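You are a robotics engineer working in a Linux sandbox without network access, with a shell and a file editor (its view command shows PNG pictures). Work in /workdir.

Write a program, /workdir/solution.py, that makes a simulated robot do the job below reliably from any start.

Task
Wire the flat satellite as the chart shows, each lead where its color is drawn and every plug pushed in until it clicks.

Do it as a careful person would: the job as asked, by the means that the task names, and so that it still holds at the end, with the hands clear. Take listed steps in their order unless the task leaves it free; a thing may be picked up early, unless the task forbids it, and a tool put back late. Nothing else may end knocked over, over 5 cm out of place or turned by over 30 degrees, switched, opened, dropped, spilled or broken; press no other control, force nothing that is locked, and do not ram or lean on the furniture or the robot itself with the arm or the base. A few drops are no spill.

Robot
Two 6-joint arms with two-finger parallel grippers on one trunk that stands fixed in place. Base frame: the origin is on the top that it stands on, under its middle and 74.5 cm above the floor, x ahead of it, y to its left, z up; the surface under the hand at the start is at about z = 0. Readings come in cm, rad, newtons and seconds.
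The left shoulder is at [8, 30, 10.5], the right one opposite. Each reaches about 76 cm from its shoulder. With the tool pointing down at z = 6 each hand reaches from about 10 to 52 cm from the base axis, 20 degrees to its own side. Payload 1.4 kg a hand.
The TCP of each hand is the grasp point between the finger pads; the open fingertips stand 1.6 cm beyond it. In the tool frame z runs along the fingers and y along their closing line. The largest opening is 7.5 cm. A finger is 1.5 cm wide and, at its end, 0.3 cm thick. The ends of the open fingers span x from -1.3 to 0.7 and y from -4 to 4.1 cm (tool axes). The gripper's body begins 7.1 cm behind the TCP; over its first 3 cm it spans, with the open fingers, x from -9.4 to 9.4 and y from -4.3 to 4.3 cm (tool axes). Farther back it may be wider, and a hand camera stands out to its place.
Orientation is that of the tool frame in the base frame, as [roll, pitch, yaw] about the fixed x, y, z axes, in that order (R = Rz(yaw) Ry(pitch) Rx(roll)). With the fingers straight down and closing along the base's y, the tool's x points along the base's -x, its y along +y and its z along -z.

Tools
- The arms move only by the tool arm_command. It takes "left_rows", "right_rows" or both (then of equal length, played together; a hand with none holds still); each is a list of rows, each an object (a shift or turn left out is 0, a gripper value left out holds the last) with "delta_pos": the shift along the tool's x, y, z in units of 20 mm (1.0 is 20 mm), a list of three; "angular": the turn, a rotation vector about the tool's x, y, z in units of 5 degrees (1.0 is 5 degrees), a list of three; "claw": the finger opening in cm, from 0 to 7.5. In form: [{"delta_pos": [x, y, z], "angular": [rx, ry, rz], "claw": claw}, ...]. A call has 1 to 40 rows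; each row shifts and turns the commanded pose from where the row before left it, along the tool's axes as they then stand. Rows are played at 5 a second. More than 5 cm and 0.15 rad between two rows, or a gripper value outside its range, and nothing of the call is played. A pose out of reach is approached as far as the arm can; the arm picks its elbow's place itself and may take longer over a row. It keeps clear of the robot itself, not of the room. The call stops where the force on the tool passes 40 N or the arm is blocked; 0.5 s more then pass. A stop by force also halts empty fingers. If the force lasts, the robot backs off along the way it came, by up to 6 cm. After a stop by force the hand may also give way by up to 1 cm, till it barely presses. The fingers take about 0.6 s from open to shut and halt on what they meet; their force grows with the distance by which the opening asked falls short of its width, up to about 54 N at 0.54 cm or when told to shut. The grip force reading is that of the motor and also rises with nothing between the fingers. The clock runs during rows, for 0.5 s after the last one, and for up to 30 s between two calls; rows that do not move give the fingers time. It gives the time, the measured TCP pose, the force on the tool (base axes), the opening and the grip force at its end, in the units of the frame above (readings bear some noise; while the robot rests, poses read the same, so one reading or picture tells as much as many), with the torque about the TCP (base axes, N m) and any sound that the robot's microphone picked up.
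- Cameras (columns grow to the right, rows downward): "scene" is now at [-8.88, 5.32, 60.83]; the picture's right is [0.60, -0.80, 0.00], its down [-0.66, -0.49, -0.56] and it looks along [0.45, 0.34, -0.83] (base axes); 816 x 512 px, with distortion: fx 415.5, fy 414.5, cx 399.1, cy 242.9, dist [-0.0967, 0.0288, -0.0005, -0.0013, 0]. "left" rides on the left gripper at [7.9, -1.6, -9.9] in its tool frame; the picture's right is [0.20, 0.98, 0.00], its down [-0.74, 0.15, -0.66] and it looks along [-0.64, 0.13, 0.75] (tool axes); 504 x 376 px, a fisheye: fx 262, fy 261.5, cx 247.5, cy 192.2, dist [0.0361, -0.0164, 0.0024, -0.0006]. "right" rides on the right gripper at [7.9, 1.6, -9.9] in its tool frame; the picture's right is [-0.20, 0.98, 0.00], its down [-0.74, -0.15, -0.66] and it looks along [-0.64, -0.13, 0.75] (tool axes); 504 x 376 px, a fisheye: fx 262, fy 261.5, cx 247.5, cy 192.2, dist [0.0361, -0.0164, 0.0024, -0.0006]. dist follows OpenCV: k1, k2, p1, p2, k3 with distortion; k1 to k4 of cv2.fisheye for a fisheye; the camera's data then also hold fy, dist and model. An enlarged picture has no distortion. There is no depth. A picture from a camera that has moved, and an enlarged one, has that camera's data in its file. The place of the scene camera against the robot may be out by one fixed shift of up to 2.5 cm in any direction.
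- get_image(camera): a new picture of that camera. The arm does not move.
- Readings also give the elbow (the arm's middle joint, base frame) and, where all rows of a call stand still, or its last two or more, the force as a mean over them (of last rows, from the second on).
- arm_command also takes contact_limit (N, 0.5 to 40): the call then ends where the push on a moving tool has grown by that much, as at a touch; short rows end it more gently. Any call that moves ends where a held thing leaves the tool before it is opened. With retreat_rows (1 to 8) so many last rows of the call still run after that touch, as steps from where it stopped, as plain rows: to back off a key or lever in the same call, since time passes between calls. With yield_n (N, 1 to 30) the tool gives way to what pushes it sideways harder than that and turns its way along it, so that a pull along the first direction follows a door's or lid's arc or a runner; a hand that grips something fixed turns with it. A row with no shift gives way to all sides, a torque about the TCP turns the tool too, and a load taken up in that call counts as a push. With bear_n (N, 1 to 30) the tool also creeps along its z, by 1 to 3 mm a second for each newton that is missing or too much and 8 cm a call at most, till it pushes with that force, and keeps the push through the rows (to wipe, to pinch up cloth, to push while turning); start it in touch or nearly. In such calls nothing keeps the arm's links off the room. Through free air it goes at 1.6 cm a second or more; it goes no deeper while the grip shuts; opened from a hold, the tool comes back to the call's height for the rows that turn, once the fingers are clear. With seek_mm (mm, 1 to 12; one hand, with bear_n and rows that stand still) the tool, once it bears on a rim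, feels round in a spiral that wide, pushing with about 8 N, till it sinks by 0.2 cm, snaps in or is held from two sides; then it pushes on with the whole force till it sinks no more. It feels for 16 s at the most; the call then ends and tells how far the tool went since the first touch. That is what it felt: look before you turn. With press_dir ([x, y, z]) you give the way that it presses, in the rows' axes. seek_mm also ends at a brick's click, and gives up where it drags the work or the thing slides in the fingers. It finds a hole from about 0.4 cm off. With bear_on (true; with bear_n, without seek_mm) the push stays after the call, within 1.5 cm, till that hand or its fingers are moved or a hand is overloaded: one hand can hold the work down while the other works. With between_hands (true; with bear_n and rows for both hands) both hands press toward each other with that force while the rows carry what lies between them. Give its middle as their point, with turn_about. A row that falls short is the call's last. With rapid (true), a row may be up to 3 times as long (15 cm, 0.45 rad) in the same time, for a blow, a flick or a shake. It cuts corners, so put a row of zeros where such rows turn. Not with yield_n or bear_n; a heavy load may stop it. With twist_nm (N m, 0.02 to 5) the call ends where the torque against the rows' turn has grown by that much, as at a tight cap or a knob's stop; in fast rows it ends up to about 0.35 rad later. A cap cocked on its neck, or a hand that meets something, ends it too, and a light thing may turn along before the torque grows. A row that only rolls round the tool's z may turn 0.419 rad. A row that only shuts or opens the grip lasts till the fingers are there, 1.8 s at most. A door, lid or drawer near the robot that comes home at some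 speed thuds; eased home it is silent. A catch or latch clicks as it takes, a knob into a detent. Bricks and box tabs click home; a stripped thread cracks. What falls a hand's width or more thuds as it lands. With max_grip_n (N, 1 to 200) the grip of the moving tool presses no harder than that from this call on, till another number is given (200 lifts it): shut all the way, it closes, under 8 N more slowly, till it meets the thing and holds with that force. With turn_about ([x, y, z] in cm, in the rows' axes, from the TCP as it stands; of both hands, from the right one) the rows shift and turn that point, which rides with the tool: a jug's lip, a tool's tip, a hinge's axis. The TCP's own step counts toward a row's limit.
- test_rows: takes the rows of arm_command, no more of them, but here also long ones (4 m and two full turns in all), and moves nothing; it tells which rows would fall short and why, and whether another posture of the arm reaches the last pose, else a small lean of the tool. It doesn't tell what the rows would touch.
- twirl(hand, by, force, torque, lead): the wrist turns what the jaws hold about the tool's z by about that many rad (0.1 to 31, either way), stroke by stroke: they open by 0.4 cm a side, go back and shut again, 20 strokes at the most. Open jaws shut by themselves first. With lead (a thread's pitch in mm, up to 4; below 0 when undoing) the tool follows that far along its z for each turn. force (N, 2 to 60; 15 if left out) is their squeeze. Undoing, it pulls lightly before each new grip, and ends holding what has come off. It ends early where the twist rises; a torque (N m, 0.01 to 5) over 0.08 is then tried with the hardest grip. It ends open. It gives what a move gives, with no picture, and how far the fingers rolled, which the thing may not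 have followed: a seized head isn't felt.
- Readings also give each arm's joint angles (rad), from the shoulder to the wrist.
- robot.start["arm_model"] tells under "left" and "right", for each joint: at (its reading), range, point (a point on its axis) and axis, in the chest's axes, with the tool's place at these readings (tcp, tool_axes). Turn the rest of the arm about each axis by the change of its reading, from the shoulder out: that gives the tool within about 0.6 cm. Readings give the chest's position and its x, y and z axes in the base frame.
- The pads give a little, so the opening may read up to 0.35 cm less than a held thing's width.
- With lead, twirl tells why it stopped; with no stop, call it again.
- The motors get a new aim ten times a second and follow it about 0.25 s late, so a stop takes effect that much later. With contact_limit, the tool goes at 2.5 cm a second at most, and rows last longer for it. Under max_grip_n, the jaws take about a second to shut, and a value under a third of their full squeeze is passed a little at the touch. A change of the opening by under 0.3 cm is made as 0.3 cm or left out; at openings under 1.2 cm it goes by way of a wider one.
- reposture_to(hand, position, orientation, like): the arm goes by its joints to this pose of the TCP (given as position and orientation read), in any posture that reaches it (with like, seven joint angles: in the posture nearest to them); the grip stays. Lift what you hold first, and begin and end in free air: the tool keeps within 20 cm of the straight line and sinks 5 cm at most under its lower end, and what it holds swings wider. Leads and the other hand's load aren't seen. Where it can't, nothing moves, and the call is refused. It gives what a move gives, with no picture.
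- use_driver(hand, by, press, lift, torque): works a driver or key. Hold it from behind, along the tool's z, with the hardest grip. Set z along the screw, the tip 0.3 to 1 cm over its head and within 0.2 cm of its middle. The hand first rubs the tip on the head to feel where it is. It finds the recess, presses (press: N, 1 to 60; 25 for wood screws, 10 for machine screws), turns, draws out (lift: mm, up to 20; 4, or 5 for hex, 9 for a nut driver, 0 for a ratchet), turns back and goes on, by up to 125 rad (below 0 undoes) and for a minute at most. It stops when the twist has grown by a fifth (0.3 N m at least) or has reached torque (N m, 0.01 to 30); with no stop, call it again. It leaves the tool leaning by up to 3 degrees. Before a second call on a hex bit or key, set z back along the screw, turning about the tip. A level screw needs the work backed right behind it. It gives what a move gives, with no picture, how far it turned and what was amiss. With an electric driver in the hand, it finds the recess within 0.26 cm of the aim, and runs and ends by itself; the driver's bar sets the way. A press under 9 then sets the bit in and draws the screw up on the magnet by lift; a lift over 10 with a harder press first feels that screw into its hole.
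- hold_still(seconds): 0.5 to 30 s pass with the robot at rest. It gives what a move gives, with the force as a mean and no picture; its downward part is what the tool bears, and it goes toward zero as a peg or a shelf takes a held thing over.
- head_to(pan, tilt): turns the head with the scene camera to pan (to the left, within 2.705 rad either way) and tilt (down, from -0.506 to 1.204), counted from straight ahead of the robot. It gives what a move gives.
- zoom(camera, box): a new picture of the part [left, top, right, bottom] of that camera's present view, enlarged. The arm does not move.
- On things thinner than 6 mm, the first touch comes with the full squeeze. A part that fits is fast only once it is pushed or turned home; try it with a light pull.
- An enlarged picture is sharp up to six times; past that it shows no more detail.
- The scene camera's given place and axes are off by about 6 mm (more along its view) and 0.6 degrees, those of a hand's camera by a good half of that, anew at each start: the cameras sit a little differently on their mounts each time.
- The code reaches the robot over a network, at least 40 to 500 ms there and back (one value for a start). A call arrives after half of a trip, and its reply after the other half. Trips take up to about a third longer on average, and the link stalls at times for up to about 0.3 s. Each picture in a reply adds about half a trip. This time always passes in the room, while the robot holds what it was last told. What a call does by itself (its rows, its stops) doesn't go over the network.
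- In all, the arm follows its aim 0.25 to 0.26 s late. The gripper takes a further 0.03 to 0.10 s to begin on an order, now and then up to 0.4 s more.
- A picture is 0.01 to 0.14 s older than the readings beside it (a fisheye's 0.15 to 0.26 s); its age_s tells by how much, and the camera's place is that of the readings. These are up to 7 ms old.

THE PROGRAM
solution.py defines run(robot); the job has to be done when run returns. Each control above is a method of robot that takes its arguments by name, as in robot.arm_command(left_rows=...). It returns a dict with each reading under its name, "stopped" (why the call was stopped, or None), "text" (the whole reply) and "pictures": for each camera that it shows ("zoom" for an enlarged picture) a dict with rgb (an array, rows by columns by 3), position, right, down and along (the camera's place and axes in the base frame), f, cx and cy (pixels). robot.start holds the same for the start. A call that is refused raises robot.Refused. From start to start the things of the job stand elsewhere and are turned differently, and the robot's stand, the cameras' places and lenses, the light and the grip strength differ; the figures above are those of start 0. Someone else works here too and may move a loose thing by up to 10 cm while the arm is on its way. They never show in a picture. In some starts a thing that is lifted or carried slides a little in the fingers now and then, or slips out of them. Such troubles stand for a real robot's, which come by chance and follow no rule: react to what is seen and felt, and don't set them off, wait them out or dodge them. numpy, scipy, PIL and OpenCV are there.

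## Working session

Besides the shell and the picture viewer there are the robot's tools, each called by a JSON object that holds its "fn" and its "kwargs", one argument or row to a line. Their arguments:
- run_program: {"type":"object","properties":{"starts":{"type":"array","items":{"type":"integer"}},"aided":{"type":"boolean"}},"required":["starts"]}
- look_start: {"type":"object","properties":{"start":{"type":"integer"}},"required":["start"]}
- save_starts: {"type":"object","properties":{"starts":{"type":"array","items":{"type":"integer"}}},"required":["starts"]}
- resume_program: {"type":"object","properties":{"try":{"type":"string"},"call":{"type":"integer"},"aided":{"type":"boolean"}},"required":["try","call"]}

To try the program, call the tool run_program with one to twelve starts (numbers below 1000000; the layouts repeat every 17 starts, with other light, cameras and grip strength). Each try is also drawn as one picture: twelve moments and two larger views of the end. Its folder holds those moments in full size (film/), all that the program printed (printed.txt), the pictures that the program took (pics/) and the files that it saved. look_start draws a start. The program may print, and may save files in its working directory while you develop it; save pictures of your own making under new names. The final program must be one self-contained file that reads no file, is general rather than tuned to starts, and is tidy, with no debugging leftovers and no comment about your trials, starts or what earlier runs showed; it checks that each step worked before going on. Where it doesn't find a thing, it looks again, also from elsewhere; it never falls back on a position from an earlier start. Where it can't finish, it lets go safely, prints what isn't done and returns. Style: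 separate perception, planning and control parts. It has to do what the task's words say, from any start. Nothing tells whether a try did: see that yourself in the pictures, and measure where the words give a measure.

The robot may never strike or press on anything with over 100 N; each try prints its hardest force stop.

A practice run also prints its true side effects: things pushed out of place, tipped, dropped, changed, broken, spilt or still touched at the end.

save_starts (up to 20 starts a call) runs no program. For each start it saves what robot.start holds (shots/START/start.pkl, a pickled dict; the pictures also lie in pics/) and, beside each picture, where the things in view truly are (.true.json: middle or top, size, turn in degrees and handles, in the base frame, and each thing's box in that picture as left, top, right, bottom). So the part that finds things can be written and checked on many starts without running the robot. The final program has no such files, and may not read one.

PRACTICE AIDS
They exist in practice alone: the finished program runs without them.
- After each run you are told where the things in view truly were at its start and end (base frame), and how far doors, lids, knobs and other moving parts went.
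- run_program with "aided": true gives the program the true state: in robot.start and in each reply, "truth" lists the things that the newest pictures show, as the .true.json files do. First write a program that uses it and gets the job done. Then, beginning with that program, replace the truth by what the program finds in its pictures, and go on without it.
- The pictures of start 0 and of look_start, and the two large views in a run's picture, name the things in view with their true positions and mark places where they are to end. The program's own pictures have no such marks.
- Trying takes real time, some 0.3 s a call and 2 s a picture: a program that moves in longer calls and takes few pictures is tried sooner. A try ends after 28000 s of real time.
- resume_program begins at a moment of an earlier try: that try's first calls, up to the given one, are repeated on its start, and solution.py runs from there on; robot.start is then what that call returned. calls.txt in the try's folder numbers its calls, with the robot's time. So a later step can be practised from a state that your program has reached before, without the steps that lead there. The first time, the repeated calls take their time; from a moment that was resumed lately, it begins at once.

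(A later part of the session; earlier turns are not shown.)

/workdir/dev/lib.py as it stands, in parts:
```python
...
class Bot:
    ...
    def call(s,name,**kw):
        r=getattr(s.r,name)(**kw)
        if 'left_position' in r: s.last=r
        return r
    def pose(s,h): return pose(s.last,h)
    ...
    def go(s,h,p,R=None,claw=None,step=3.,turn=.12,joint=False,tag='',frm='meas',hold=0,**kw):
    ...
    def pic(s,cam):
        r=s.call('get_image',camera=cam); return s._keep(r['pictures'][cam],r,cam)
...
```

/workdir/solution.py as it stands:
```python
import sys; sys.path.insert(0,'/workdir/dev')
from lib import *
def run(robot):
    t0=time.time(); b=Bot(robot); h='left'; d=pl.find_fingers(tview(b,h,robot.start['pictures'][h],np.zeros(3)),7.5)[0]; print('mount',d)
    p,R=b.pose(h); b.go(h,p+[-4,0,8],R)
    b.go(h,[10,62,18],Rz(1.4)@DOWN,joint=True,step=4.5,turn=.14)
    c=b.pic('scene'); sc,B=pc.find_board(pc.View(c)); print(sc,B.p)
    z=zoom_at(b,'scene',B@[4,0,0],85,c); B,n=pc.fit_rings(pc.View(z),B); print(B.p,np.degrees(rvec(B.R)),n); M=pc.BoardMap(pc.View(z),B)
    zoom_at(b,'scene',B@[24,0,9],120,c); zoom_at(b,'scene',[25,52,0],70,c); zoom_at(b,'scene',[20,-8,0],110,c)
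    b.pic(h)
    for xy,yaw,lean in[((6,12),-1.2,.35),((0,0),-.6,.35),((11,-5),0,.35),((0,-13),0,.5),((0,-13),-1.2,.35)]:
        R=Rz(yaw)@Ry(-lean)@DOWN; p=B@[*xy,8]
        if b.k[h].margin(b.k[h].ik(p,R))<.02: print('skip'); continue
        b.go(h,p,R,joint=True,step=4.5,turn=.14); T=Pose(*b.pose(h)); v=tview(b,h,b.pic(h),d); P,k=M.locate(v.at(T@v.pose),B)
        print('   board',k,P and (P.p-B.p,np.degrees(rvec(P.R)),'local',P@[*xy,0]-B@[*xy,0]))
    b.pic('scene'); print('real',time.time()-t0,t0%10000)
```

{"fn": "run_program", "kwargs": {
  "starts": [1,4,7,11],
  "aided": true
}}

```text
start 1: the program crashed; ended at 1 s after 1 calls; force stops 0; side effects: none; picture: runs/014_start1/film.png
truly, at the start (base frame, cm): red lead middle [23.8, 35.5, 0.6]; red plug middle [14.6, 34.1, 0.8], turned -69.0 degrees; red plug middle [16.1, 30.2, 0.8], turned -69.0 degrees; orange lead middle [44.0, 49.2, 0.3]; orange plug middle [35.5, 54.6, 0.8], turned -110.0 degrees; orange plug middle [34.1, 50.6, 0.8], turned -110.0 degrees; yellow lead middle [36.7, 65.8, 0.3]; yellow plug middle [27.3, 69.4, 0.8], turned -99.0 degrees; yellow plug middle [26.7, 65.2, 0.8], turned -99.0 degrees; blue lead middle [47.1, -11.6, 0.3]; blue plug middle [37.5, -14.6, 0.8], turned -61.0 degrees; blue plug middle [39.6, -18.3, 0.8], turned -61.0 degrees; green lead middle [30.2, -10.0, 0.3]; green plug middle [23.3, -2.6, 0.8], turned -125.0 degrees; green plug middle [20.9, -6.1, 0.8], turned -125.0 degrees
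truly, at the end (base frame, cm): red lead middle [23.8, 35.5, 0.6]; red plug middle [14.6, 34.1, 0.8], turned -69.0 degrees; red plug middle [16.1, 30.2, 0.8], turned -69.0 degrees; orange lead middle [44.0, 49.2, 0.3]; orange plug middle [35.5, 54.6, 0.8], turned -110.0 degrees; orange plug middle [34.1, 50.6, 0.8], turned -110.0 degrees; yellow lead middle [36.7, 65.8, 0.3]; yellow plug middle [27.3, 69.4, 0.8], turned -99.0 degrees; yellow plug middle [26.7, 65.2, 0.8], turned -99.0 degrees; blue lead middle [47.1, -11.6, 0.3]; blue plug middle [37.5, -14.6, 0.8], turned -61.0 degrees; blue plug middle [39.6, -18.3, 0.8], turned -61.0 degrees; green lead middle [30.2, -10.0, 0.3]; green plug middle [23.3, -2.6, 0.8], turned -125.0 degrees; green plug middle [20.9, -6.1, 0.8], turned -125.0 degrees
mount [-0.1  -0.3  -0.04]
1.1  left at [ 6.45 63.87 17.22] err [ 1.8  -0.16 -3.54] rot [0.4  0.   0.05] F [1.0, -7.5, -4.1] w 7.5 g 0.1 q [-1.42  0.28  1.32  1.52  1.58 -1.42]  ['left hand out of reach, approached as far as the arm can: row 2 (row 2: joint 4 at its end (1 is at the shoulder); short by 1.0 cm and 0.0 rad)']
Traceback (most recent call last):
  File "solution.py", line 6, in run
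    b.go(h,[10,62,18],Rz(1.4)@DOWN,joint=True,step=4.5,turn=.14)
    ~~~~^^^^^^^^^^^^^^^^^^^^^^^^^^^^^^^^^^^^^^^^^^^^^^^^^^^^^^^^
  File "/workdir/dev/lib.py", line 37, in go
    ps=s.joint_path(h,p0,R0,p,R,step,turn) if joint else s.line(p0,R0,p,R,step,turn)
       ~~~~~~~~~~~~^^^^^^^^^^^^^^^^^^^^^^^
  File "/workdir/dev/lib.py", line 27, in joint_path
    assert k.margin(qb)>0,(qb)
           ^^^^^^^^^^^^^^
AssertionError: [-1.44  0.41  1.11  1.62  1.57 -0.04]

start 4: the program crashed; ended at 1 s after 1 calls; force stops 0; side effects: none; picture: runs/014_start4/film.png
truly, at the start (base frame, cm): red lead middle [31.8, 51.3, 0.3]; red plug middle [21.9, 49.1, 0.8], turned -64.0 degrees; red plug middle [23.9, 44.7, 0.8], turned -62.0 degrees; orange lead middle [21.4, 48.0, 0.3]; orange plug middle [11.3, 47.2, 0.8], turned -73.0 degrees; orange plug middle [12.5, 43.1, 0.8], turned -73.0 degrees; yellow lead middle [17.3, 65.6, 0.3]; yellow plug middle [7.6, 68.6, 0.8], turned -95.0 degrees; yellow plug middle [7.2, 64.5, 0.8], turned -95.0 degrees; blue lead middle [13.9, -9.7, 0.3]; blue plug middle [3.8, -9.7, 0.8], turned -78.0 degrees; blue plug middle [4.7, -13.8, 0.8], turned -78.0 degrees; green lead middle [24.9, -7.5, 0.4]; green plug middle [15.2, -4.5, 0.8], turned -95.0 degrees; green plug middle [14.8, -8.7, 0.8], turned -95.0 degrees; wiring chart middle [46.3, 23.6, 13.3], turned -85.0 degrees
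truly, at the end (base frame, cm): red lead middle [31.8, 51.3, 0.3]; red plug middle [21.9, 49.1, 0.8], turned -64.0 degrees; red plug middle [23.9, 44.7, 0.8], turned -62.0 degrees; orange lead middle [21.4, 48.0, 0.3]; orange plug middle [11.3, 47.2, 0.8], turned -73.0 degrees; orange plug middle [12.5, 43.1, 0.8], turned -73.0 degrees; yellow lead middle [17.3, 65.6, 0.3]; yellow plug middle [7.6, 68.6, 0.8], turned -95.0 degrees; yellow plug middle [7.2, 64.5, 0.8], turned -95.0 degrees; blue lead middle [13.9, -9.7, 0.3]; blue plug middle [3.8, -9.7, 0.8], turned -78.0 degrees; blue plug middle [4.7, -13.8, 0.8], turned -78.0 degrees; green lead middle [24.9, -7.5, 0.4]; green plug middle [15.2, -4.5, 0.8], turned -95.0 degrees; green plug middle [14.8, -8.7, 0.8], turned -95.0 degrees; wiring chart middle [46.3, 23.6, 13.3], turned -85.0 degrees
mount [-0.33  0.2   0.12]
1.3  left at [12.99 54.28 17.84] err [ 0.82  0.06 -2.4 ] rot [-0.57  0.46 -0.12] F [0.8, -3.0, -3.2] w 7.5 g 0.0 q [-1.13  0.    1.61  1.52  1.58 -1.13]  ['left hand out of reach, approached as far as the arm can: row 3 (row 3: joint 4 at its end (1 is at the shoulder); short by 1.9 cm and 0.0 rad)']
Traceback (most recent call last):
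  File "solution.py", line 6, in run
    b.go(h,[10,62,18],Rz(1.4)@DOWN,joint=True,step=4.5,turn=.14)
    ~~~~^^^^^^^^^^^^^^^^^^^^^^^^^^^^^^^^^^^^^^^^^^^^^^^^^^^^^^^^
  File "/workdir/dev/lib.py", line 37, in go
    ps=s.joint_path(h,p0,R0,p,R,step,turn) if joint else s.line(p0,R0,p,R,step,turn)
       ~~~~~~~~~~~~^^^^^^^^^^^^^^^^^^^^^^^
  File "/workdir/dev/lib.py", line 27, in joint_path
    assert k.margin(qb)>0,(qb)
           ^^^^^^^^^^^^^^
AssertionError: [-1.44  0.41  1.11  1.62  1.57 -0.04]

start 7: the program crashed; ended at 2 s after 1 calls; force stops 0; side effects: none; picture: runs/014_start7/film.png
truly, at the start (base frame, cm): red lead middle [34.4, 48.2, 0.3]; red plug middle [24.3, 47.3, 0.8], turned -72.0 degrees; red plug middle [25.6, 43.4, 0.8], turned -73.0 degrees; orange lead middle [19.8, 48.0, 0.3]; orange plug middle [10.8, 52.7, 0.8], turned -105.0 degrees; orange plug middle [9.7, 48.7, 0.8], turned -105.0 degrees; yellow lead middle [15.7, 64.3, 0.3]; yellow plug middle [5.6, 62.9, 0.8], turned -70.0 degrees; yellow plug middle [7.1, 59.0, 0.8], turned -70.0 degrees; blue lead middle [21.0, -6.0, 0.3]; blue plug middle [11.0, -4.6, 0.8], turned -86.0 degrees; blue plug middle [11.3, -8.8, 0.8], turned -86.0 degrees; green lead middle [15.5, 3.4, 0.5]; green plug middle [7.2, 8.9, 0.8], turned -80.0 degrees; green plug middle [7.9, 4.8, 0.8], turned -80.0 degrees; wiring chart middle [52.6, 19.9, 13.3], turned -88.0 degrees
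truly, at the end (base frame, cm): red lead middle [34.4, 48.2, 0.3]; red plug middle [24.3, 47.3, 0.8], turned -72.0 degrees; red plug middle [25.6, 43.4, 0.8], turned -73.0 degrees; orange lead middle [19.8, 48.0, 0.3]; orange plug middle [10.8, 52.7, 0.8], turned -105.0 degrees; orange plug middle [9.7, 48.7, 0.8], turned -105.0 degrees; yellow lead middle [15.7, 64.3, 0.3]; yellow plug middle [5.6, 62.9, 0.8], turned -70.0 degrees; yellow plug middle [7.1, 59.0, 0.8], turned -70.0 degrees; blue lead middle [21.0, -6.0, 0.3]; blue plug middle [11.0, -4.6, 0.8], turned -86.0 degrees; blue plug middle [11.3, -8.8, 0.8], turned -86.0 degrees; green lead middle [15.5, 3.4, 0.5]; green plug middle [7.2, 8.9, 0.8], turned -80.0 degrees; green plug middle [7.9, 4.8, 0.8], turned -80.0 degrees; wiring chart middle [52.6, 19.9, 13.3], turned -88.0 degrees
mount [ 0.14 -0.11 -0.12]
1.5  left at [38.62 29.43 15.66] err [ 2.84 -0.06 -3.29] rot [-0.12 -2.92 -0.07] F [-0.4, 0.8, -3.4] w 7.49 g 0.0 q [0.01 0.35 1.28 1.46 1.56 0.01]  ['left hand out of reach, approached as far as the arm can: row 3 (row 3: joint 4 at its end (1 is at the shoulder); short by 2.8 cm and 0.0 rad)']
Traceback (most recent call last):
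  File "solution.py", line 6, in run
    b.go(h,[10,62,18],Rz(1.4)@DOWN,joint=True,step=4.5,turn=.14)
    ~~~~^^^^^^^^^^^^^^^^^^^^^^^^^^^^^^^^^^^^^^^^^^^^^^^^^^^^^^^^
  File "/workdir/dev/lib.py", line 37, in go
    ps=s.joint_path(h,p0,R0,p,R,step,turn) if joint else s.line(p0,R0,p,R,step,turn)
       ~~~~~~~~~~~~^^^^^^^^^^^^^^^^^^^^^^^
  File "/workdir/dev/lib.py", line 27, in joint_path
    assert k.margin(qb)>0,(qb)
           ^^^^^^^^^^^^^^
AssertionError: [-1.44  0.41  1.11  1.62  1.57 -0.04]

start 11: the program crashed; ended at 1 s after 1 calls; force stops 0; side effects: none; picture: runs/014_start11/film.png
truly, at the start (base frame, cm): red lead middle [25.5, 38.9, 0.7]; red plug middle [17.5, 40.2, 0.8], turned -116.0 degrees; red plug middle [15.6, 36.4, 0.8], turned -116.0 degrees; orange lead middle [44.9, 52.1, 0.3]; orange plug middle [37.1, 58.6, 0.8], turned -118.0 degrees; orange plug middle [35.2, 54.9, 0.8], turned -118.0 degrees; yellow lead middle [33.7, 61.7, 0.3]; yellow plug middle [24.9, 64.5, 0.8], turned -112.0 degrees; yellow plug middle [23.4, 60.6, 0.8], turned -112.0 degrees; blue lead middle [19.9, -16.4, 0.3]; blue plug middle [12.0, -10.1, 0.8], turned -117.0 degrees; blue plug middle [10.1, -13.8, 0.8], turned -117.0 degrees; green lead middle [28.5, -3.0, 0.3]; green plug middle [18.3, -4.6, 0.8], turned -63.0 degrees; green plug middle [20.2, -8.4, 0.8], turned -63.0 degrees; heater collar middle [30.5, 103.0, 1.4], turned -90.0 degrees
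truly, at the end (base frame, cm): red lead middle [25.5, 38.9, 0.7]; red plug middle [17.5, 40.2, 0.8], turned -116.0 degrees; red plug middle [15.6, 36.4, 0.8], turned -116.0 degrees; orange lead middle [44.9, 52.1, 0.3]; orange plug middle [37.1, 58.6, 0.8], turned -118.0 degrees; orange plug middle [35.2, 54.9, 0.8], turned -118.0 degrees; yellow lead middle [33.7, 61.7, 0.3]; yellow plug middle [24.9, 64.5, 0.8], turned -112.0 degrees; yellow plug middle [23.4, 60.6, 0.8], turned -112.0 degrees; blue lead middle [19.9, -16.4, 0.3]; blue plug middle [12.0, -10.1, 0.8], turned -117.0 degrees; blue plug middle [10.1, -13.8, 0.8], turned -117.0 degrees; green lead middle [28.5, -3.0, 0.3]; green plug middle [18.3, -4.6, 0.8], turned -63.0 degrees; green plug middle [20.2, -8.4, 0.8], turned -63.0 degrees; heater collar middle [30.5, 103.0, 1.4], turned -90.0 degrees
mount [-0.15 -0.06  0.16]
1.1  left at [16.84 62.7  15.79] err [ 1.94 -0.1  -4.19] rot [-0.99  0.57  0.13] F [0.9, -0.9, -2.4] w 7.49 g 0.0 q [-1.13  0.37  1.25  1.53  1.58 -1.12]  ['left hand out of reach, approached as far as the arm can: row 2 (row 2: joint 4 at its end (1 is at the shoulder); short by 1.0 cm and 0.0 rad)']
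Traceback (most recent call last):
  File "solution.py", line 6, in run
    b.go(h,[10,62,18],Rz(1.4)@DOWN,joint=True,step=4.5,turn=.14)
    ~~~~^^^^^^^^^^^^^^^^^^^^^^^^^^^^^^^^^^^^^^^^^^^^^^^^^^^^^^^^
  File "/workdir/dev/lib.py", line 37, in go
    ps=s.joint_path(h,p0,R0,p,R,step,turn) if joint else s.line(p0,R0,p,R,step,turn)
       ~~~~~~~~~~~~^^^^^^^^^^^^^^^^^^^^^^^
  File "/workdir/dev/lib.py", line 27, in joint_path
    assert k.margin(qb)>0,(qb)
           ^^^^^^^^^^^^^^
AssertionError: [-1.44  0.41  1.11  1.62  1.57 -0.04]
```

```bash
cd /workdir; for r in runs/01[4-7]*; do echo $r; grep -v '^pic' $r/printed.txt | cut -c1-200; done
```

```text
runs/014_start1
mount [-0.1  -0.3  -0.04]
1.1  left at [ 6.45 63.87 17.22] err [ 1.8  -0.16 -3.54] rot [0.4  0.   0.05] F [1.0, -7.5, -4.1] w 7.5 g 0.1 q [-1.42  0.28  1.32  1.52  1.58 -1.42]  ['left hand out of reach, approached as far as th
Traceback (most recent call last):
  File "solution.py", line 6, in run
    b.go(h,[10,62,18],Rz(1.4)@DOWN,joint=True,step=4.5,turn=.14)
    ~~~~^^^^^^^^^^^^^^^^^^^^^^^^^^^^^^^^^^^^^^^^^^^^^^^^^^^^^^^^
  File "/workdir/dev/lib.py", line 37, in go
    ps=s.joint_path(h,p0,R0,p,R,step,turn) if joint else s.line(p0,R0,p,R,step,turn)
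       ~~~~~~~~~~~~^^^^^^^^^^^^^^^^^^^^^^^
  File "/workdir/dev/lib.py", line 27, in joint_path
    assert k.margin(qb)>0,(qb)
           ^^^^^^^^^^^^^^
AssertionError: [-1.44  0.41  1.11  1.62  1.57 -0.04]
runs/014_start11
mount [-0.15 -0.06  0.16]
1.1  left at [16.84 62.7  15.79] err [ 1.94 -0.1  -4.19] rot [-0.99  0.57  0.13] F [0.9, -0.9, -2.4] w 7.49 g 0.0 q [-1.13  0.37  1.25  1.53  1.58 -1.12]  ['left hand out of reach, approached as far a
Traceback (most recent call last):
  File "solution.py", line 6, in run
    b.go(h,[10,62,18],Rz(1.4)@DOWN,joint=True,step=4.5,turn=.14)
    ~~~~^^^^^^^^^^^^^^^^^^^^^^^^^^^^^^^^^^^^^^^^^^^^^^^^^^^^^^^^
  File "/workdir/dev/lib.py", line 37, in go
    ps=s.joint_path(h,p0,R0,p,R,step,turn) if joint else s.line(p0,R0,p,R,step,turn)
       ~~~~~~~~~~~~^^^^^^^^^^^^^^^^^^^^^^^
  File "/workdir/dev/lib.py", line 27, in joint_path
    assert k.margin(qb)>0,(qb)
           ^^^^^^^^^^^^^^
AssertionError: [-1.44  0.41  1.11  1.62  1.57 -0.04]
runs/014_start4
mount [-0.33  0.2   0.12]
1.3  left at [12.99 54.28 17.84] err [ 0.82  0.06 -2.4 ] rot [-0.57  0.46 -0.12] F [0.8, -3.0, -3.2] w 7.5 g 0.0 q [-1.13  0.    1.61  1.52  1.58 -1.13]  ['left hand out of reach, approached as far as
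Traceback (most recent call last):
  File "solution.py", line 6, in run
    b.go(h,[10,62,18],Rz(1.4)@DOWN,joint=True,step=4.5,turn=.14)
    ~~~~^^^^^^^^^^^^^^^^^^^^^^^^^^^^^^^^^^^^^^^^^^^^^^^^^^^^^^^^
  File "/workdir/dev/lib.py", line 37, in go
    ps=s.joint_path(h,p0,R0,p,R,step,turn) if joint else s.line(p0,R0,p,R,step,turn)
       ~~~~~~~~~~~~^^^^^^^^^^^^^^^^^^^^^^^
  File "/workdir/dev/lib.py", line 27, in joint_path
    assert k.margin(qb)>0,(qb)
           ^^^^^^^^^^^^^^
AssertionError: [-1.44  0.41  1.11  1.62  1.57 -0.04]
runs/014_start7
mount [ 0.14 -0.11 -0.12]
1.5  left at [38.62 29.43 15.66] err [ 2.84 -0.06 -3.29] rot [-0.12 -2.92 -0.07] F [-0.4, 0.8, -3.4] w 7.49 g 0.0 q [0.01 0.35 1.28 1.46 1.56 0.01]  ['left hand out of reach, approached as far as the 
Traceback (most recent call last):
  File "solution.py", line 6, in run
    b.go(h,[10,62,18],Rz(1.4)@DOWN,joint=True,step=4.5,turn=.14)
    ~~~~^^^^^^^^^^^^^^^^^^^^^^^^^^^^^^^^^^^^^^^^^^^^^^^^^^^^^^^^
  File "/workdir/dev/lib.py", line 37, in go
    ps=s.joint_path(h,p0,R0,p,R,step,turn) if joint else s.line(p0,R0,p,R,step,turn)
       ~~~~~~~~~~~~^^^^^^^^^^^^^^^^^^^^^^^
  File "/workdir/dev/lib.py", line 27, in joint_path
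    assert k.margin(qb)>0,(qb)
           ^^^^^^^^^^^^^^
AssertionError: [-1.44  0.41  1.11  1.62  1.57 -0.04]
```

```bash
cd /workdir; python - <<'E'
s=open('solution.py').read()
s=s.replace("p,R=b.pose(h); b.go(h,p+[-4,0,8],R)\n","k=b.k[h]; print(b.pose(h)[0],b.pose('right')[0]); q=k.ik(*b.pose(h)); b.go(h,*k.fk(q+[0,-.15,0,0,0,0]))\n")
s=s.replace("b.go(h,[10,62,18],Rz(1.4)@DOWN,joint=True,step=4.5,turn=.14)","b.go(h,*k.fk([-1.5,-.1,1.5,1.5,1.57,0]),joint=True,step=4.5,turn=.14)")
s=s.replace("b.pic('scene'); print('real'","b.pic('scene'); b.call('head_to',pan=-.6,tilt=.8); b.pic('scene'); b.call('head_to',pan=1.3,tilt=.9); b.pic('scene'); b.call('head_to',pan=0,tilt=1.2); b.pic('scene'); print('real'")
open('solution.py','w').write(s)
E
```

```text
(no output)
```

{"fn": "run_program", "kwargs": {
  "starts": [1,4,7,11],
  "aided": true
}}

```text
start 1: the program ran to its end; ended at 27 s after 25 calls; force stops 0; side effects: none; picture: runs/015_start1/film.png
truly, at the start (base frame, cm): red lead middle [23.8, 35.5, 0.6]; red plug middle [14.6, 34.1, 0.8], turned -69.0 degrees; red plug middle [16.1, 30.2, 0.8], turned -69.0 degrees; orange lead middle [44.0, 49.2, 0.3]; orange plug middle [35.5, 54.6, 0.8], turned -110.0 degrees; orange plug middle [34.1, 50.6, 0.8], turned -110.0 degrees; yellow lead middle [36.7, 65.8, 0.3]; yellow plug middle [27.3, 69.4, 0.8], turned -99.0 degrees; yellow plug middle [26.7, 65.2, 0.8], turned -99.0 degrees; blue lead middle [47.1, -11.6, 0.3]; blue plug middle [37.5, -14.6, 0.8], turned -61.0 degrees; blue plug middle [39.6, -18.3, 0.8], turned -61.0 degrees; green lead middle [30.2, -10.0, 0.3]; green plug middle [23.3, -2.6, 0.8], turned -125.0 degrees; green plug middle [20.9, -6.1, 0.8], turned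 -125.0 degrees
truly, at the end (base frame, cm): red lead middle [23.8, 35.5, 0.6]; red plug middle [16.1, 30.2, 0.8], turned -69.0 degrees; orange lead middle [44.0, 49.2, 0.3]; orange plug middle [34.1, 50.6, 0.8], turned -110.0 degrees; yellow lead middle [36.7, 65.8, 0.3]; yellow plug middle [26.7, 65.2, 0.8], turned -99.0 degrees; blue lead middle [47.1, -11.6, 0.3]; blue plug middle [37.5, -14.6, 0.8], turned -61.0 degrees; blue plug middle [39.6, -18.3, 0.8], turned -61.0 degrees; green lead middle [30.2, -10.0, 0.3]; green plug middle [23.3, -2.6, 0.8], turned -125.0 degrees; green plug middle [20.9, -6.1, 0.8], turned -125.0 degrees; wiring chart middle [62.6, 16.0, 13.3], turned -91.0 degrees
mount [-0.1  -0.3  -0.04]
[ 8.65 64.03 12.76] [ 39.64 -29.57  12.53]
1.1  left at [ 8.55 63.42 17.07] err [ 0.05  0.08 -0.42] rot [-0.85  0.45 -0.06] F [1.7, 0.7, -0.3] w 7.5 g 0.1 q [-1.36  0.15  1.49  1.36  1.58 -1.36]  
3.9  left at [ 7.57 53.98 22.47] err [-0.12  0.08  0.01] rot [ 0.43  0.1  -0.68] F [0.2, 4.1, 2.1] w 7.5 g 0.0 q [-1.5  -0.1   1.5   1.49  1.57 -0.02]  
pic 1 scene
0.8482329845428467 [35.67 20.    3.5 ]
pic 2 scene
[34.52 19.47  5.07] [-0.21 -0.03  0.12] 10
pic 3 scene
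pic 4 scene
pic 5 scene
pic 6 left
10.3  left at [40.68 31.94 14.08] err [0.19 0.43 1.05] rot [ 0.75 -0.95  1.36] F [2.4, 0.1, 3.2] w 7.5 g 0.1 q [-0.09  0.23  1.49  1.3   1.25 -1.25]  
pic 7 left
   board 70 (array([-2.25,  0.26, -1.81]), array([ 0.49,  2.82, -5.33]), 'local', array([-1.14, -0.36, -1.99]))
12.5  left at [34.78 19.35 12.6 ] err [ 0.26 -0.15 -0.47] rot [-0.44  0.65 -1.22] F [6.5, -0.1, 2.7] w 7.5 g 0.1 q [ 0.33 -0.01  1.83  1.    1.46 -0.27]  
pic 8 left
   board 87 (array([-1.22,  0.97, -2.09]), array([ 2.81,  3.15, -3.83]), 'local', array([-1.22,  0.97, -2.09]))
14.7  left at [45.21 14.68 13.26] err [-0.32  0.16  0.17] rot [-0.3  -0.46 -0.02] F [-6.2, 3.6, -2.8] w 7.5 g 0.0 q [0.39 0.43 1.27 1.11 1.7  0.37]  
pic 9 left
   board 47 (array([-0.79,  1.97, -0.98]), array([ 3.32,  3.93, -3.81]), 'local', array([-1.19,  1.26, -2.05]))
16.7  left at [34.74  6.22 12.7 ] err [ 0.19 -0.28 -0.42] rot [0.64 0.97 0.13] F [5.5, -4.9, 2.8] w 7.5 g 0.1 q [0.77 0.18 1.63 0.97 1.91 0.7 ]  
pic 10 left
   board 74 (array([ 0.27,  2.06, -0.76]), array([ 5.11,  2.53, -3.98]), 'local', array([-0.68,  2.14, -1.95]))
19.7  left at [34.47  6.65 13.42] err [-0.08  0.15  0.3 ] rot [-0.29 -1.3   0.66] F [-3.5, 1.2, -1.0] w 7.5 g 0.0 q [ 0.67  0.21  1.55  1.05  1.41 -0.49]  
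pic 11 left
   board 35 (array([ 0.92,  1.5 , -1.16]), array([ 3.41,  1.76, -5.01]), 'local', array([-0.25,  1.57, -1.96]))
pic 12 scene
pic 13 scene
pic 14 scene
pic 15 scene
real 45.77791619300842 3329.308164358139

start 4: the program ran to its end; ended at 27 s after 25 calls; force stops 0; side effects: none; picture: runs/015_start4/film.png
truly, at the start (base frame, cm): red lead middle [31.8, 51.3, 0.3]; red plug middle [21.9, 49.1, 0.8], turned -64.0 degrees; red plug middle [23.9, 44.7, 0.8], turned -62.0 degrees; orange lead middle [21.4, 48.0, 0.3]; orange plug middle [11.3, 47.2, 0.8], turned -73.0 degrees; orange plug middle [12.5, 43.1, 0.8], turned -73.0 degrees; yellow lead middle [17.3, 65.6, 0.3]; yellow plug middle [7.6, 68.6, 0.8], turned -95.0 degrees; yellow plug middle [7.2, 64.5, 0.8], turned -95.0 degrees; blue lead middle [13.9, -9.7, 0.3]; blue plug middle [3.8, -9.7, 0.8], turned -78.0 degrees; blue plug middle [4.7, -13.8, 0.8], turned -78.0 degrees; green lead middle [24.9, -7.5, 0.4]; green plug middle [15.2, -4.5, 0.8], turned -95.0 degrees; green plug middle [14.8, -8.7, 0.8], turned -95.0 degrees; wiring chart middle [46.3, 23.6, 13.3], turned -85.0 degrees
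truly, at the end (base frame, cm): red lead middle [31.8, 51.3, 0.3]; red plug middle [23.9, 44.7, 0.8], turned -62.0 degrees; orange lead middle [21.4, 48.0, 0.3]; orange plug middle [11.3, 47.2, 0.8], turned -73.0 degrees; yellow lead middle [17.3, 65.6, 0.3]; yellow plug middle [7.6, 68.6, 0.8], turned -95.0 degrees; yellow plug middle [7.2, 64.5, 0.8], turned -95.0 degrees; blue lead middle [13.9, -9.7, 0.3]; blue plug middle [3.8, -9.7, 0.8], turned -78.0 degrees; blue plug middle [4.7, -13.8, 0.8], turned -78.0 degrees; green lead middle [24.9, -7.5, 0.4]; green plug middle [15.2, -4.5, 0.8], turned -95.0 degrees; green plug middle [14.8, -8.7, 0.8], turned -95.0 degrees; wiring chart middle [46.3, 23.6, 13.3], turned -85.0 degrees
mount [-0.33  0.2   0.12]
[16.17 54.22 12.24] [ 39.78 -29.56  12.45]
1.2  left at [16.   53.86 15.7 ] err [ 0.11  0.1  -0.1 ] rot [-0.25  0.12 -0.38] F [0.2, -0.1, 1.0] w 7.5 g 0.0 q [-1.02 -0.12  1.8   1.29  1.58 -1.03]  
4.0  left at [ 7.58 53.8  22.09] err [-0.11 -0.1  -0.37] rot [-0.26  0.15 -0.28] F [2.1, 1.7, -0.5] w 7.5 g 0.0 q [-1.5  -0.11  1.52  1.49  1.57 -0.01]  
pic 1 scene
0.8334490656852722 [20.   19.33  3.5 ]
pic 2 scene
[19.11 18.64  4.65] [-0.36  0.12 -0.18] 10
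pic 3 scene
pic 4 scene
pic 5 scene
pic 6 left
10.2  left at [25.38 31.1  13.14] err [0.21 0.43 0.58] rot [ 0.75 -0.03  1.16] F [-0.2, -0.1, -0.5] w 7.5 g 0.0 q [-0.12 -0.34  2.06  1.32  1.25 -1.29]  
pic 7 left
   board 75 (array([-0.11,  1.14, -1.25]), array([-0.24, -3.43, -1.36]), 'local', array([ 0.13,  1.01, -0.84]))
12.4  left at [19.25 18.42 12.77] err [ 0.12 -0.27  0.12] rot [-0.13  0.16 -0.56] F [1.6, 0.0, 1.1] w 7.5 g 0.0 q [ 0.73 -0.53  2.2   1.13  1.61  0.11]  
pic 8 left
   board 99 (array([-0.73, -0.93, -0.51]), array([-3.41, -2.56,  0.03]), 'local', array([-0.73, -0.93, -0.51]))
14.5  left at [29.38 13.57 12.37] err [-0.73 -0.08 -0.29] rot [-0.19  0.06 -0.79] F [-3.3, 2.2, -3.3] w 7.5 g 0.0 q [ 0.64 -0.08  1.9   1.03  1.77  0.6 ]  
pic 9 left
   board 55 (array([-0.02, -0.63, -1.36]), array([-3.08, -2.7 ,  0.34]), 'local', array([ 0.01, -0.51, -0.58]))
16.4  left at [19.88  5.36 12.69] err [ 0.79 -0.33 -0.04] rot [-0.18  0.17  0.79] F [0.6, -0.3, 0.3] w 7.5 g 0.1 q [ 1.19 -0.08  1.9   1.13  2.03  1.16]  
pic 10 left
   board 81 (array([-1.57, -1.37, -1.41]), array([-4.52, -0.96, -0.66]), 'local', array([-1.69, -1.32, -0.47]))
19.5  left at [18.89  5.96 12.62] err [-0.2   0.27 -0.11] rot [ 0.62 -0.66  0.27] F [0.4, -2.6, 1.6] w 7.5 g 0.0 q [ 1.08 -0.15  1.96  0.99  1.55 -0.11]  
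pic 11 left
   board 39 (array([-0.83, -1.14, -1.29]), array([-4.42, -0.83, -1.27]), 'local', array([-1.09, -1.1 , -0.37]))
pic 12 scene
pic 13 scene
pic 14 scene
pic 15 scene
real 47.678688287734985 3328.682933330536

start 7: the program ran to its end; ended at 37 s after 25 calls; force stops 0; side effects: none; picture: runs/015_start7/film.png
truly, at the start (base frame, cm): red lead middle [34.4, 48.2, 0.3]; red plug middle [24.3, 47.3, 0.8], turned -72.0 degrees; red plug middle [25.6, 43.4, 0.8], turned -73.0 degrees; orange lead middle [19.8, 48.0, 0.3]; orange plug middle [10.8, 52.7, 0.8], turned -105.0 degrees; orange plug middle [9.7, 48.7, 0.8], turned -105.0 degrees; yellow lead middle [15.7, 64.3, 0.3]; yellow plug middle [5.6, 62.9, 0.8], turned -70.0 degrees; yellow plug middle [7.1, 59.0, 0.8], turned -70.0 degrees; blue lead middle [21.0, -6.0, 0.3]; blue plug middle [11.0, -4.6, 0.8], turned -86.0 degrees; blue plug middle [11.3, -8.8, 0.8], turned -86.0 degrees; green lead middle [15.5, 3.4, 0.5]; green plug middle [7.2, 8.9, 0.8], turned -80.0 degrees; green plug middle [7.9, 4.8, 0.8], turned -80.0 degrees; wiring chart middle [52.6, 19.9, 13.3], turned -88.0 degrees
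truly, at the end (base frame, cm): red lead middle [34.4, 48.2, 0.3]; red plug middle [24.3, 47.3, 0.8], turned -72.0 degrees; red plug middle [25.6, 43.4, 0.8], turned -73.0 degrees; orange lead middle [19.8, 48.0, 0.3]; orange plug middle [10.8, 52.7, 0.8], turned -105.0 degrees; orange plug middle [9.7, 48.7, 0.8], turned -105.0 degrees; yellow lead middle [15.7, 64.3, 0.3]; yellow plug middle [5.6, 62.9, 0.8], turned -70.0 degrees; yellow plug middle [7.1, 59.0, 0.8], turned -70.0 degrees; blue lead middle [21.0, -6.0, 0.3]; blue plug middle [11.0, -4.6, 0.8], turned -86.0 degrees; blue plug middle [11.3, -8.8, 0.8], turned -86.0 degrees; green lead middle [15.5, 3.4, 0.5]; green plug middle [7.2, 8.9, 0.8], turned -80.0 degrees; green plug middle [7.9, 4.8, 0.8], turned -80.0 degrees; wiring chart middle [52.6, 19.9, 13.3], turned -88.0 degrees
mount [ 0.14 -0.11 -0.12]
[39.78 29.49 10.95] [ 39.75 -29.61  12.44]
1.5  left at [39.46 29.5  15.5 ] err [ 0.11  0.01 -0.2 ] rot [-0.02  0.58 -0.02] F [7.3, 0.4, 3.0] w 7.49 g 0.0 q [0.01 0.29 1.36 1.35 1.56 0.01]  
4.7  left at [ 7.77 54.23 22.22] err [ 0.08  0.33 -0.24] rot [ 0.33 -0.35 -0.79] F [0.5, 0.7, 0.7] w 7.49 g 0.0 q [-1.5  -0.1   1.51  1.48  1.56 -0.02]  
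pic 1 scene
0.808480978012085 [23.33 20.67  3.5 ]
pic 2 scene
[22.52 20.01  4.7 ] [ 0.23  0.39 -0.3 ] 10
pic 3 scene
pic 4 scene
pic 5 scene
pic 6 left
14.1  left at [28.58 32.07 13.11] err [-0.06  0.12  0.4 ] rot [0.1  0.37 1.75] F [3.3, 2.7, 3.0] w 7.49 g 0.0 q [-0.15 -0.21  1.97  1.3   1.23 -1.31]  
pic 7 left
   board 80 (array([ 1.52,  0.15, -1.43]), array([ 1.17, -6.02, -2.86]), 'local', array([ 2.  , -0.14, -0.54]))
17.1  left at [22.4  20.1  12.82] err [-0.18  0.12  0.12] rot [-0.35 -0.17 -0.91] F [2.6, 2.1, 2.0] w 7.49 g 0.1 q [ 0.53 -0.48  2.17  1.09  1.54 -0.07]  
pic 8 left
   board 104 (array([ 1.53, -2.16, -0.03]), array([-2.17, -5.35, -2.55]), 'local', array([ 1.53, -2.16, -0.03]))
20.0  left at [33.24 15.07 12.61] err [-0.31  0.15  0.01] rot [-0.3  -0.17 -0.2 ] F [-0.7, 3.7, -0.9] w 7.49 g 0.0 q [0.53 0.01 1.81 1.01 1.74 0.5 ]  
pic 9 left
   board 54 (array([ 1.73, -1.66, -1.3 ]), array([-2.1 , -4.94, -2.49]), 'local', array([ 1.48, -2.05, -0.08]))
22.7  left at [23.16  6.49 12.26] err [ 0.65 -0.49 -0.39] rot [ 0.33  0.46 -0.03] F [3.5, -4.3, 2.7] w 7.49 g 0.0 q [ 1.06 -0.07  1.91  1.05  2.    1.  ]  
pic 10 left
   board 0 None
26.2  left at [22.09  7.28 12.36] err [-0.42  0.3  -0.29] rot [ 1.21 -0.26  0.32] F [-2.7, -0.4, -2.0] w 7.49 g 0.0 q [ 0.95 -0.12  1.93  1.    1.5  -0.24]  
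pic 11 left
   board 47 (array([ 1.41, -3.46, -0.94]), array([-4.89, -3.93, -2.28]), 'local', array([ 0.92, -3.4 ,  0.2 ]))
pic 12 scene
pic 13 scene
pic 14 scene
pic 15 scene
real 55.2473304271698 3326.8311474323273

start 11: the program ran to its end; ended at 27 s after 25 calls; force stops 0; side effects: none; picture: runs/015_start11/film.png
truly, at the start (base frame, cm): red lead middle [25.5, 38.9, 0.7]; red plug middle [17.5, 40.2, 0.8], turned -116.0 degrees; red plug middle [15.6, 36.4, 0.8], turned -116.0 degrees; orange lead middle [44.9, 52.1, 0.3]; orange plug middle [37.1, 58.6, 0.8], turned -118.0 degrees; orange plug middle [35.2, 54.9, 0.8], turned -118.0 degrees; yellow lead middle [33.7, 61.7, 0.3]; yellow plug middle [24.9, 64.5, 0.8], turned -112.0 degrees; yellow plug middle [23.4, 60.6, 0.8], turned -112.0 degrees; blue lead middle [19.9, -16.4, 0.3]; blue plug middle [12.0, -10.1, 0.8], turned -117.0 degrees; blue plug middle [10.1, -13.8, 0.8], turned -117.0 degrees; green lead middle [28.5, -3.0, 0.3]; green plug middle [18.3, -4.6, 0.8], turned -63.0 degrees; green plug middle [20.2, -8.4, 0.8], turned -63.0 degrees; heater collar middle [30.5, 103.0, 1.4], turned -90.0 degrees
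truly, at the end (base frame, cm): red lead middle [25.5, 38.9, 0.7]; orange lead middle [44.9, 52.1, 0.3]; orange plug middle [35.2, 54.9, 0.8], turned -118.0 degrees; yellow plug middle [24.9, 64.5, 0.8], turned -112.0 degrees; yellow plug middle [23.4, 60.6, 0.8], turned -112.0 degrees; blue lead middle [19.9, -16.4, 0.3]; blue plug middle [12.0, -10.1, 0.8], turned -117.0 degrees; blue plug middle [10.1, -13.8, 0.8], turned -117.0 degrees; green lead middle [28.5, -3.0, 0.3]; green plug middle [18.3, -4.6, 0.8], turned -63.0 degrees; green plug middle [20.2, -8.4, 0.8], turned -63.0 degrees; wiring chart middle [57.2, 14.5, 13.3], turned -88.0 degrees
mount [-0.15 -0.06  0.16]
[18.9  62.8  11.98] [ 39.83 -29.56  12.43]
1.1  left at [18.75 62.31 16.63] err [ 0.13  0.04 -0.27] rot [-0.48  0.35 -0.11] F [1.6, 1.5, 0.5] w 7.49 g 0.0 q [-1.08  0.24  1.39  1.36  1.58 -1.08]  
3.9  left at [ 7.65 54.04 22.62] err [-0.04  0.14  0.16] rot [ 0.88  0.07 -0.62] F [1.5, 4.3, 3.9] w 7.49 g 0.1 q [-1.5  -0.11  1.5   1.49  1.57 -0.01]  
pic 1 scene
0.8355103135108948 [29.33 18.    3.5 ]
pic 2 scene
[28.3  17.57  4.62] [ 0.07  0.04 -0.45] 10
pic 3 scene
pic 4 scene
pic 5 scene
pic 6 left
10.2  left at [34.56 29.87 13.49] err [0.16 0.36 0.86] rot [-0.13 -0.9   1.57] F [0.4, 0.4, 1.8] w 7.49 g 0.1 q [-0.05 -0.02  1.79  1.23  1.24 -1.2 ]  
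pic 7 left
   board 79 (array([ 0.23,  2.37, -1.68]), array([ 2.45, -0.18, -0.61]), 'local', array([ 0.26,  2.34, -1.16]))
12.5  left at [28.41 17.19 12.26] err [ 0.11 -0.37 -0.36] rot [-0.34  0.79 -0.93] F [2.7, 0.6, 1.7] w 7.49 g 0.1 q [ 0.5  -0.2   2.01  0.99  1.52 -0.1 ]  
pic 8 left
   board 94 (array([ 0.48,  1.85, -0.89]), array([ 1.49, -0.87,  0.42]), 'local', array([ 0.48,  1.85, -0.89]))
14.6  left at [39.08 12.77 12.64] err [-0.18  0.3   0.03] rot [-0.25 -0.51 -0.7 ] F [-1.7, 1.2, -0.9] w 7.49 g 0.1 q [0.5  0.24 1.55 1.03 1.73 0.46]  
pic 9 left
   board 47 (array([ 0.44,  1.93, -0.88]), array([ 1.45, -0.39,  0.25]), 'local', array([ 0.5 ,  2.06, -0.92]))
16.6  left at [28.5   4.33 12.33] err [ 0.3  -0.23 -0.28] rot [0.64 1.03 0.31] F [3.1, -2.9, 1.8] w 7.49 g 0.0 q [0.95 0.1  1.74 1.02 1.96 0.89]  
pic 10 left
   board 62 (array([ 0.38,  1.52, -0.58]), array([ 0.19, -1.05,  0.19]), 'local', array([ 0.53,  1.52, -0.61]))
19.6  left at [27.81  4.61 12.25] err [-0.39  0.05 -0.36] rot [ 0.69 -0.34  0.57] F [-2.6, 0.4, -3.6] w 7.49 g 0.2 q [ 0.85  0.09  1.73  0.99  1.47 -0.33]  
pic 11 left
   board 38 (array([ 0.6 ,  1.64, -0.6 ]), array([ 0.51, -1.27,  0.2 ]), 'local', array([ 0.75,  1.64, -0.7 ]))
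pic 12 scene
pic 13 scene
pic 14 scene
pic 15 scene
real 48.11611604690552 3328.6958215236664
```

```bash
cd /workdir; for r in runs/015*; do echo $r; grep -v '^pic' $r/printed.txt | cut -c1-150; done
```

```text
runs/015_start1
mount [-0.1  -0.3  -0.04]
[ 8.65 64.03 12.76] [ 39.64 -29.57  12.53]
1.1  left at [ 8.55 63.42 17.07] err [ 0.05  0.08 -0.42] rot [-0.85  0.45 -0.06] F [1.7, 0.7, -0.3] w 7.5 g 0.1 q [-1.36  0.15  1.49  1.36  1.58 -1.36
3.9  left at [ 7.57 53.98 22.47] err [-0.12  0.08  0.01] rot [ 0.43  0.1  -0.68] F [0.2, 4.1, 2.1] w 7.5 g 0.0 q [-1.5  -0.1   1.5   1.49  1.57 -0.02]
0.8482329845428467 [35.67 20.    3.5 ]
[34.52 19.47  5.07] [-0.21 -0.03  0.12] 10
10.3  left at [40.68 31.94 14.08] err [0.19 0.43 1.05] rot [ 0.75 -0.95  1.36] F [2.4, 0.1, 3.2] w 7.5 g 0.1 q [-0.09  0.23  1.49  1.3   1.25 -1.25]  
   board 70 (array([-2.25,  0.26, -1.81]), array([ 0.49,  2.82, -5.33]), 'local', array([-1.14, -0.36, -1.99]))
12.5  left at [34.78 19.35 12.6 ] err [ 0.26 -0.15 -0.47] rot [-0.44  0.65 -1.22] F [6.5, -0.1, 2.7] w 7.5 g 0.1 q [ 0.33 -0.01  1.83  1.    1.46 -0.2
   board 87 (array([-1.22,  0.97, -2.09]), array([ 2.81,  3.15, -3.83]), 'local', array([-1.22,  0.97, -2.09]))
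14.7  left at [45.21 14.68 13.26] err [-0.32  0.16  0.17] rot [-0.3  -0.46 -0.02] F [-6.2, 3.6, -2.8] w 7.5 g 0.0 q [0.39 0.43 1.27 1.11 1.7  0.37]  
   board 47 (array([-0.79,  1.97, -0.98]), array([ 3.32,  3.93, -3.81]), 'local', array([-1.19,  1.26, -2.05]))
16.7  left at [34.74  6.22 12.7 ] err [ 0.19 -0.28 -0.42] rot [0.64 0.97 0.13] F [5.5, -4.9, 2.8] w 7.5 g 0.1 q [0.77 0.18 1.63 0.97 1.91 0.7 ]  
   board 74 (array([ 0.27,  2.06, -0.76]), array([ 5.11,  2.53, -3.98]), 'local', array([-0.68,  2.14, -1.95]))
19.7  left at [34.47  6.65 13.42] err [-0.08  0.15  0.3 ] rot [-0.29 -1.3   0.66] F [-3.5, 1.2, -1.0] w 7.5 g 0.0 q [ 0.67  0.21  1.55  1.05  1.41 -0.
   board 35 (array([ 0.92,  1.5 , -1.16]), array([ 3.41,  1.76, -5.01]), 'local', array([-0.25,  1.57, -1.96]))
real 45.77791619300842 3329.308164358139
runs/015_start11
mount [-0.15 -0.06  0.16]
[18.9  62.8  11.98] [ 39.83 -29.56  12.43]
1.1  left at [18.75 62.31 16.63] err [ 0.13  0.04 -0.27] rot [-0.48  0.35 -0.11] F [1.6, 1.5, 0.5] w 7.49 g 0.0 q [-1.08  0.24  1.39  1.36  1.58 -1.08
3.9  left at [ 7.65 54.04 22.62] err [-0.04  0.14  0.16] rot [ 0.88  0.07 -0.62] F [1.5, 4.3, 3.9] w 7.49 g 0.1 q [-1.5  -0.11  1.5   1.49  1.57 -0.01
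0.8355103135108948 [29.33 18.    3.5 ]
[28.3  17.57  4.62] [ 0.07  0.04 -0.45] 10
10.2  left at [34.56 29.87 13.49] err [0.16 0.36 0.86] rot [-0.13 -0.9   1.57] F [0.4, 0.4, 1.8] w 7.49 g 0.1 q [-0.05 -0.02  1.79  1.23  1.24 -1.2 ] 
   board 79 (array([ 0.23,  2.37, -1.68]), array([ 2.45, -0.18, -0.61]), 'local', array([ 0.26,  2.34, -1.16]))
12.5  left at [28.41 17.19 12.26] err [ 0.11 -0.37 -0.36] rot [-0.34  0.79 -0.93] F [2.7, 0.6, 1.7] w 7.49 g 0.1 q [ 0.5  -0.2   2.01  0.99  1.52 -0.1
   board 94 (array([ 0.48,  1.85, -0.89]), array([ 1.49, -0.87,  0.42]), 'local', array([ 0.48,  1.85, -0.89]))
14.6  left at [39.08 12.77 12.64] err [-0.18  0.3   0.03] rot [-0.25 -0.51 -0.7 ] F [-1.7, 1.2, -0.9] w 7.49 g 0.1 q [0.5  0.24 1.55 1.03 1.73 0.46]  
   board 47 (array([ 0.44,  1.93, -0.88]), array([ 1.45, -0.39,  0.25]), 'local', array([ 0.5 ,  2.06, -0.92]))
16.6  left at [28.5   4.33 12.33] err [ 0.3  -0.23 -0.28] rot [0.64 1.03 0.31] F [3.1, -2.9, 1.8] w 7.49 g 0.0 q [0.95 0.1  1.74 1.02 1.96 0.89]  
   board 62 (array([ 0.38,  1.52, -0.58]), array([ 0.19, -1.05,  0.19]), 'local', array([ 0.53,  1.52, -0.61]))
19.6  left at [27.81  4.61 12.25] err [-0.39  0.05 -0.36] rot [ 0.69 -0.34  0.57] F [-2.6, 0.4, -3.6] w 7.49 g 0.2 q [ 0.85  0.09  1.73  0.99  1.47 -0
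   board 38 (array([ 0.6 ,  1.64, -0.6 ]), array([ 0.51, -1.27,  0.2 ]), 'local', array([ 0.75,  1.64, -0.7 ]))
real 48.11611604690552 3328.6958215236664
runs/015_start4
mount [-0.33  0.2   0.12]
[16.17 54.22 12.24] [ 39.78 -29.56  12.45]
1.2  left at [16.   53.86 15.7 ] err [ 0.11  0.1  -0.1 ] rot [-0.25  0.12 -0.38] F [0.2, -0.1, 1.0] w 7.5 g 0.0 q [-1.02 -0.12  1.8   1.29  1.58 -1.03
4.0  left at [ 7.58 53.8  22.09] err [-0.11 -0.1  -0.37] rot [-0.26  0.15 -0.28] F [2.1, 1.7, -0.5] w 7.5 g 0.0 q [-1.5  -0.11  1.52  1.49  1.57 -0.01
0.8334490656852722 [20.   19.33  3.5 ]
[19.11 18.64  4.65] [-0.36  0.12 -0.18] 10
10.2  left at [25.38 31.1  13.14] err [0.21 0.43 0.58] rot [ 0.75 -0.03  1.16] F [-0.2, -0.1, -0.5] w 7.5 g 0.0 q [-0.12 -0.34  2.06  1.32  1.25 -1.29
   board 75 (array([-0.11,  1.14, -1.25]), array([-0.24, -3.43, -1.36]), 'local', array([ 0.13,  1.01, -0.84]))
12.4  left at [19.25 18.42 12.77] err [ 0.12 -0.27  0.12] rot [-0.13  0.16 -0.56] F [1.6, 0.0, 1.1] w 7.5 g 0.0 q [ 0.73 -0.53  2.2   1.13  1.61  0.11
   board 99 (array([-0.73, -0.93, -0.51]), array([-3.41, -2.56,  0.03]), 'local', array([-0.73, -0.93, -0.51]))
14.5  left at [29.38 13.57 12.37] err [-0.73 -0.08 -0.29] rot [-0.19  0.06 -0.79] F [-3.3, 2.2, -3.3] w 7.5 g 0.0 q [ 0.64 -0.08  1.9   1.03  1.77  0.
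   board 55 (array([-0.02, -0.63, -1.36]), array([-3.08, -2.7 ,  0.34]), 'local', array([ 0.01, -0.51, -0.58]))
16.4  left at [19.88  5.36 12.69] err [ 0.79 -0.33 -0.04] rot [-0.18  0.17  0.79] F [0.6, -0.3, 0.3] w 7.5 g 0.1 q [ 1.19 -0.08  1.9   1.13  2.03  1.1
   board 81 (array([-1.57, -1.37, -1.41]), array([-4.52, -0.96, -0.66]), 'local', array([-1.69, -1.32, -0.47]))
19.5  left at [18.89  5.96 12.62] err [-0.2   0.27 -0.11] rot [ 0.62 -0.66  0.27] F [0.4, -2.6, 1.6] w 7.5 g 0.0 q [ 1.08 -0.15  1.96  0.99  1.55 -0.1
   board 39 (array([-0.83, -1.14, -1.29]), array([-4.42, -0.83, -1.27]), 'local', array([-1.09, -1.1 , -0.37]))
real 47.678688287734985 3328.682933330536
runs/015_start7
mount [ 0.14 -0.11 -0.12]
[39.78 29.49 10.95] [ 39.75 -29.61  12.44]
1.5  left at [39.46 29.5  15.5 ] err [ 0.11  0.01 -0.2 ] rot [-0.02  0.58 -0.02] F [7.3, 0.4, 3.0] w 7.49 g 0.0 q [0.01 0.29 1.36 1.35 1.56 0.01]  
4.7  left at [ 7.77 54.23 22.22] err [ 0.08  0.33 -0.24] rot [ 0.33 -0.35 -0.79] F [0.5, 0.7, 0.7] w 7.49 g 0.0 q [-1.5  -0.1   1.51  1.48  1.56 -0.02
0.808480978012085 [23.33 20.67  3.5 ]
[22.52 20.01  4.7 ] [ 0.23  0.39 -0.3 ] 10
14.1  left at [28.58 32.07 13.11] err [-0.06  0.12  0.4 ] rot [0.1  0.37 1.75] F [3.3, 2.7, 3.0] w 7.49 g 0.0 q [-0.15 -0.21  1.97  1.3   1.23 -1.31] 
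   board 80 (array([ 1.52,  0.15, -1.43]), array([ 1.17, -6.02, -2.86]), 'local', array([ 2.  , -0.14, -0.54]))
17.1  left at [22.4  20.1  12.82] err [-0.18  0.12  0.12] rot [-0.35 -0.17 -0.91] F [2.6, 2.1, 2.0] w 7.49 g 0.1 q [ 0.53 -0.48  2.17  1.09  1.54 -0.0
   board 104 (array([ 1.53, -2.16, -0.03]), array([-2.17, -5.35, -2.55]), 'local', array([ 1.53, -2.16, -0.03]))
20.0  left at [33.24 15.07 12.61] err [-0.31  0.15  0.01] rot [-0.3  -0.17 -0.2 ] F [-0.7, 3.7, -0.9] w 7.49 g 0.0 q [0.53 0.01 1.81 1.01 1.74 0.5 ]  
   board 54 (array([ 1.73, -1.66, -1.3 ]), array([-2.1 , -4.94, -2.49]), 'local', array([ 1.48, -2.05, -0.08]))
22.7  left at [23.16  6.49 12.26] err [ 0.65 -0.49 -0.39] rot [ 0.33  0.46 -0.03] F [3.5, -4.3, 2.7] w 7.49 g 0.0 q [ 1.06 -0.07  1.91  1.05  2.    1.
   board 0 None
26.2  left at [22.09  7.28 12.36] err [-0.42  0.3  -0.29] rot [ 1.21 -0.26  0.32] F [-2.7, -0.4, -2.0] w 7.49 g 0.0 q [ 0.95 -0.12  1.93  1.    1.5  -
   board 47 (array([ 1.41, -3.46, -0.94]), array([-4.89, -3.93, -2.28]), 'local', array([ 0.92, -3.4 ,  0.2 ]))
real 55.2473304271698 3326.8311474323273
```

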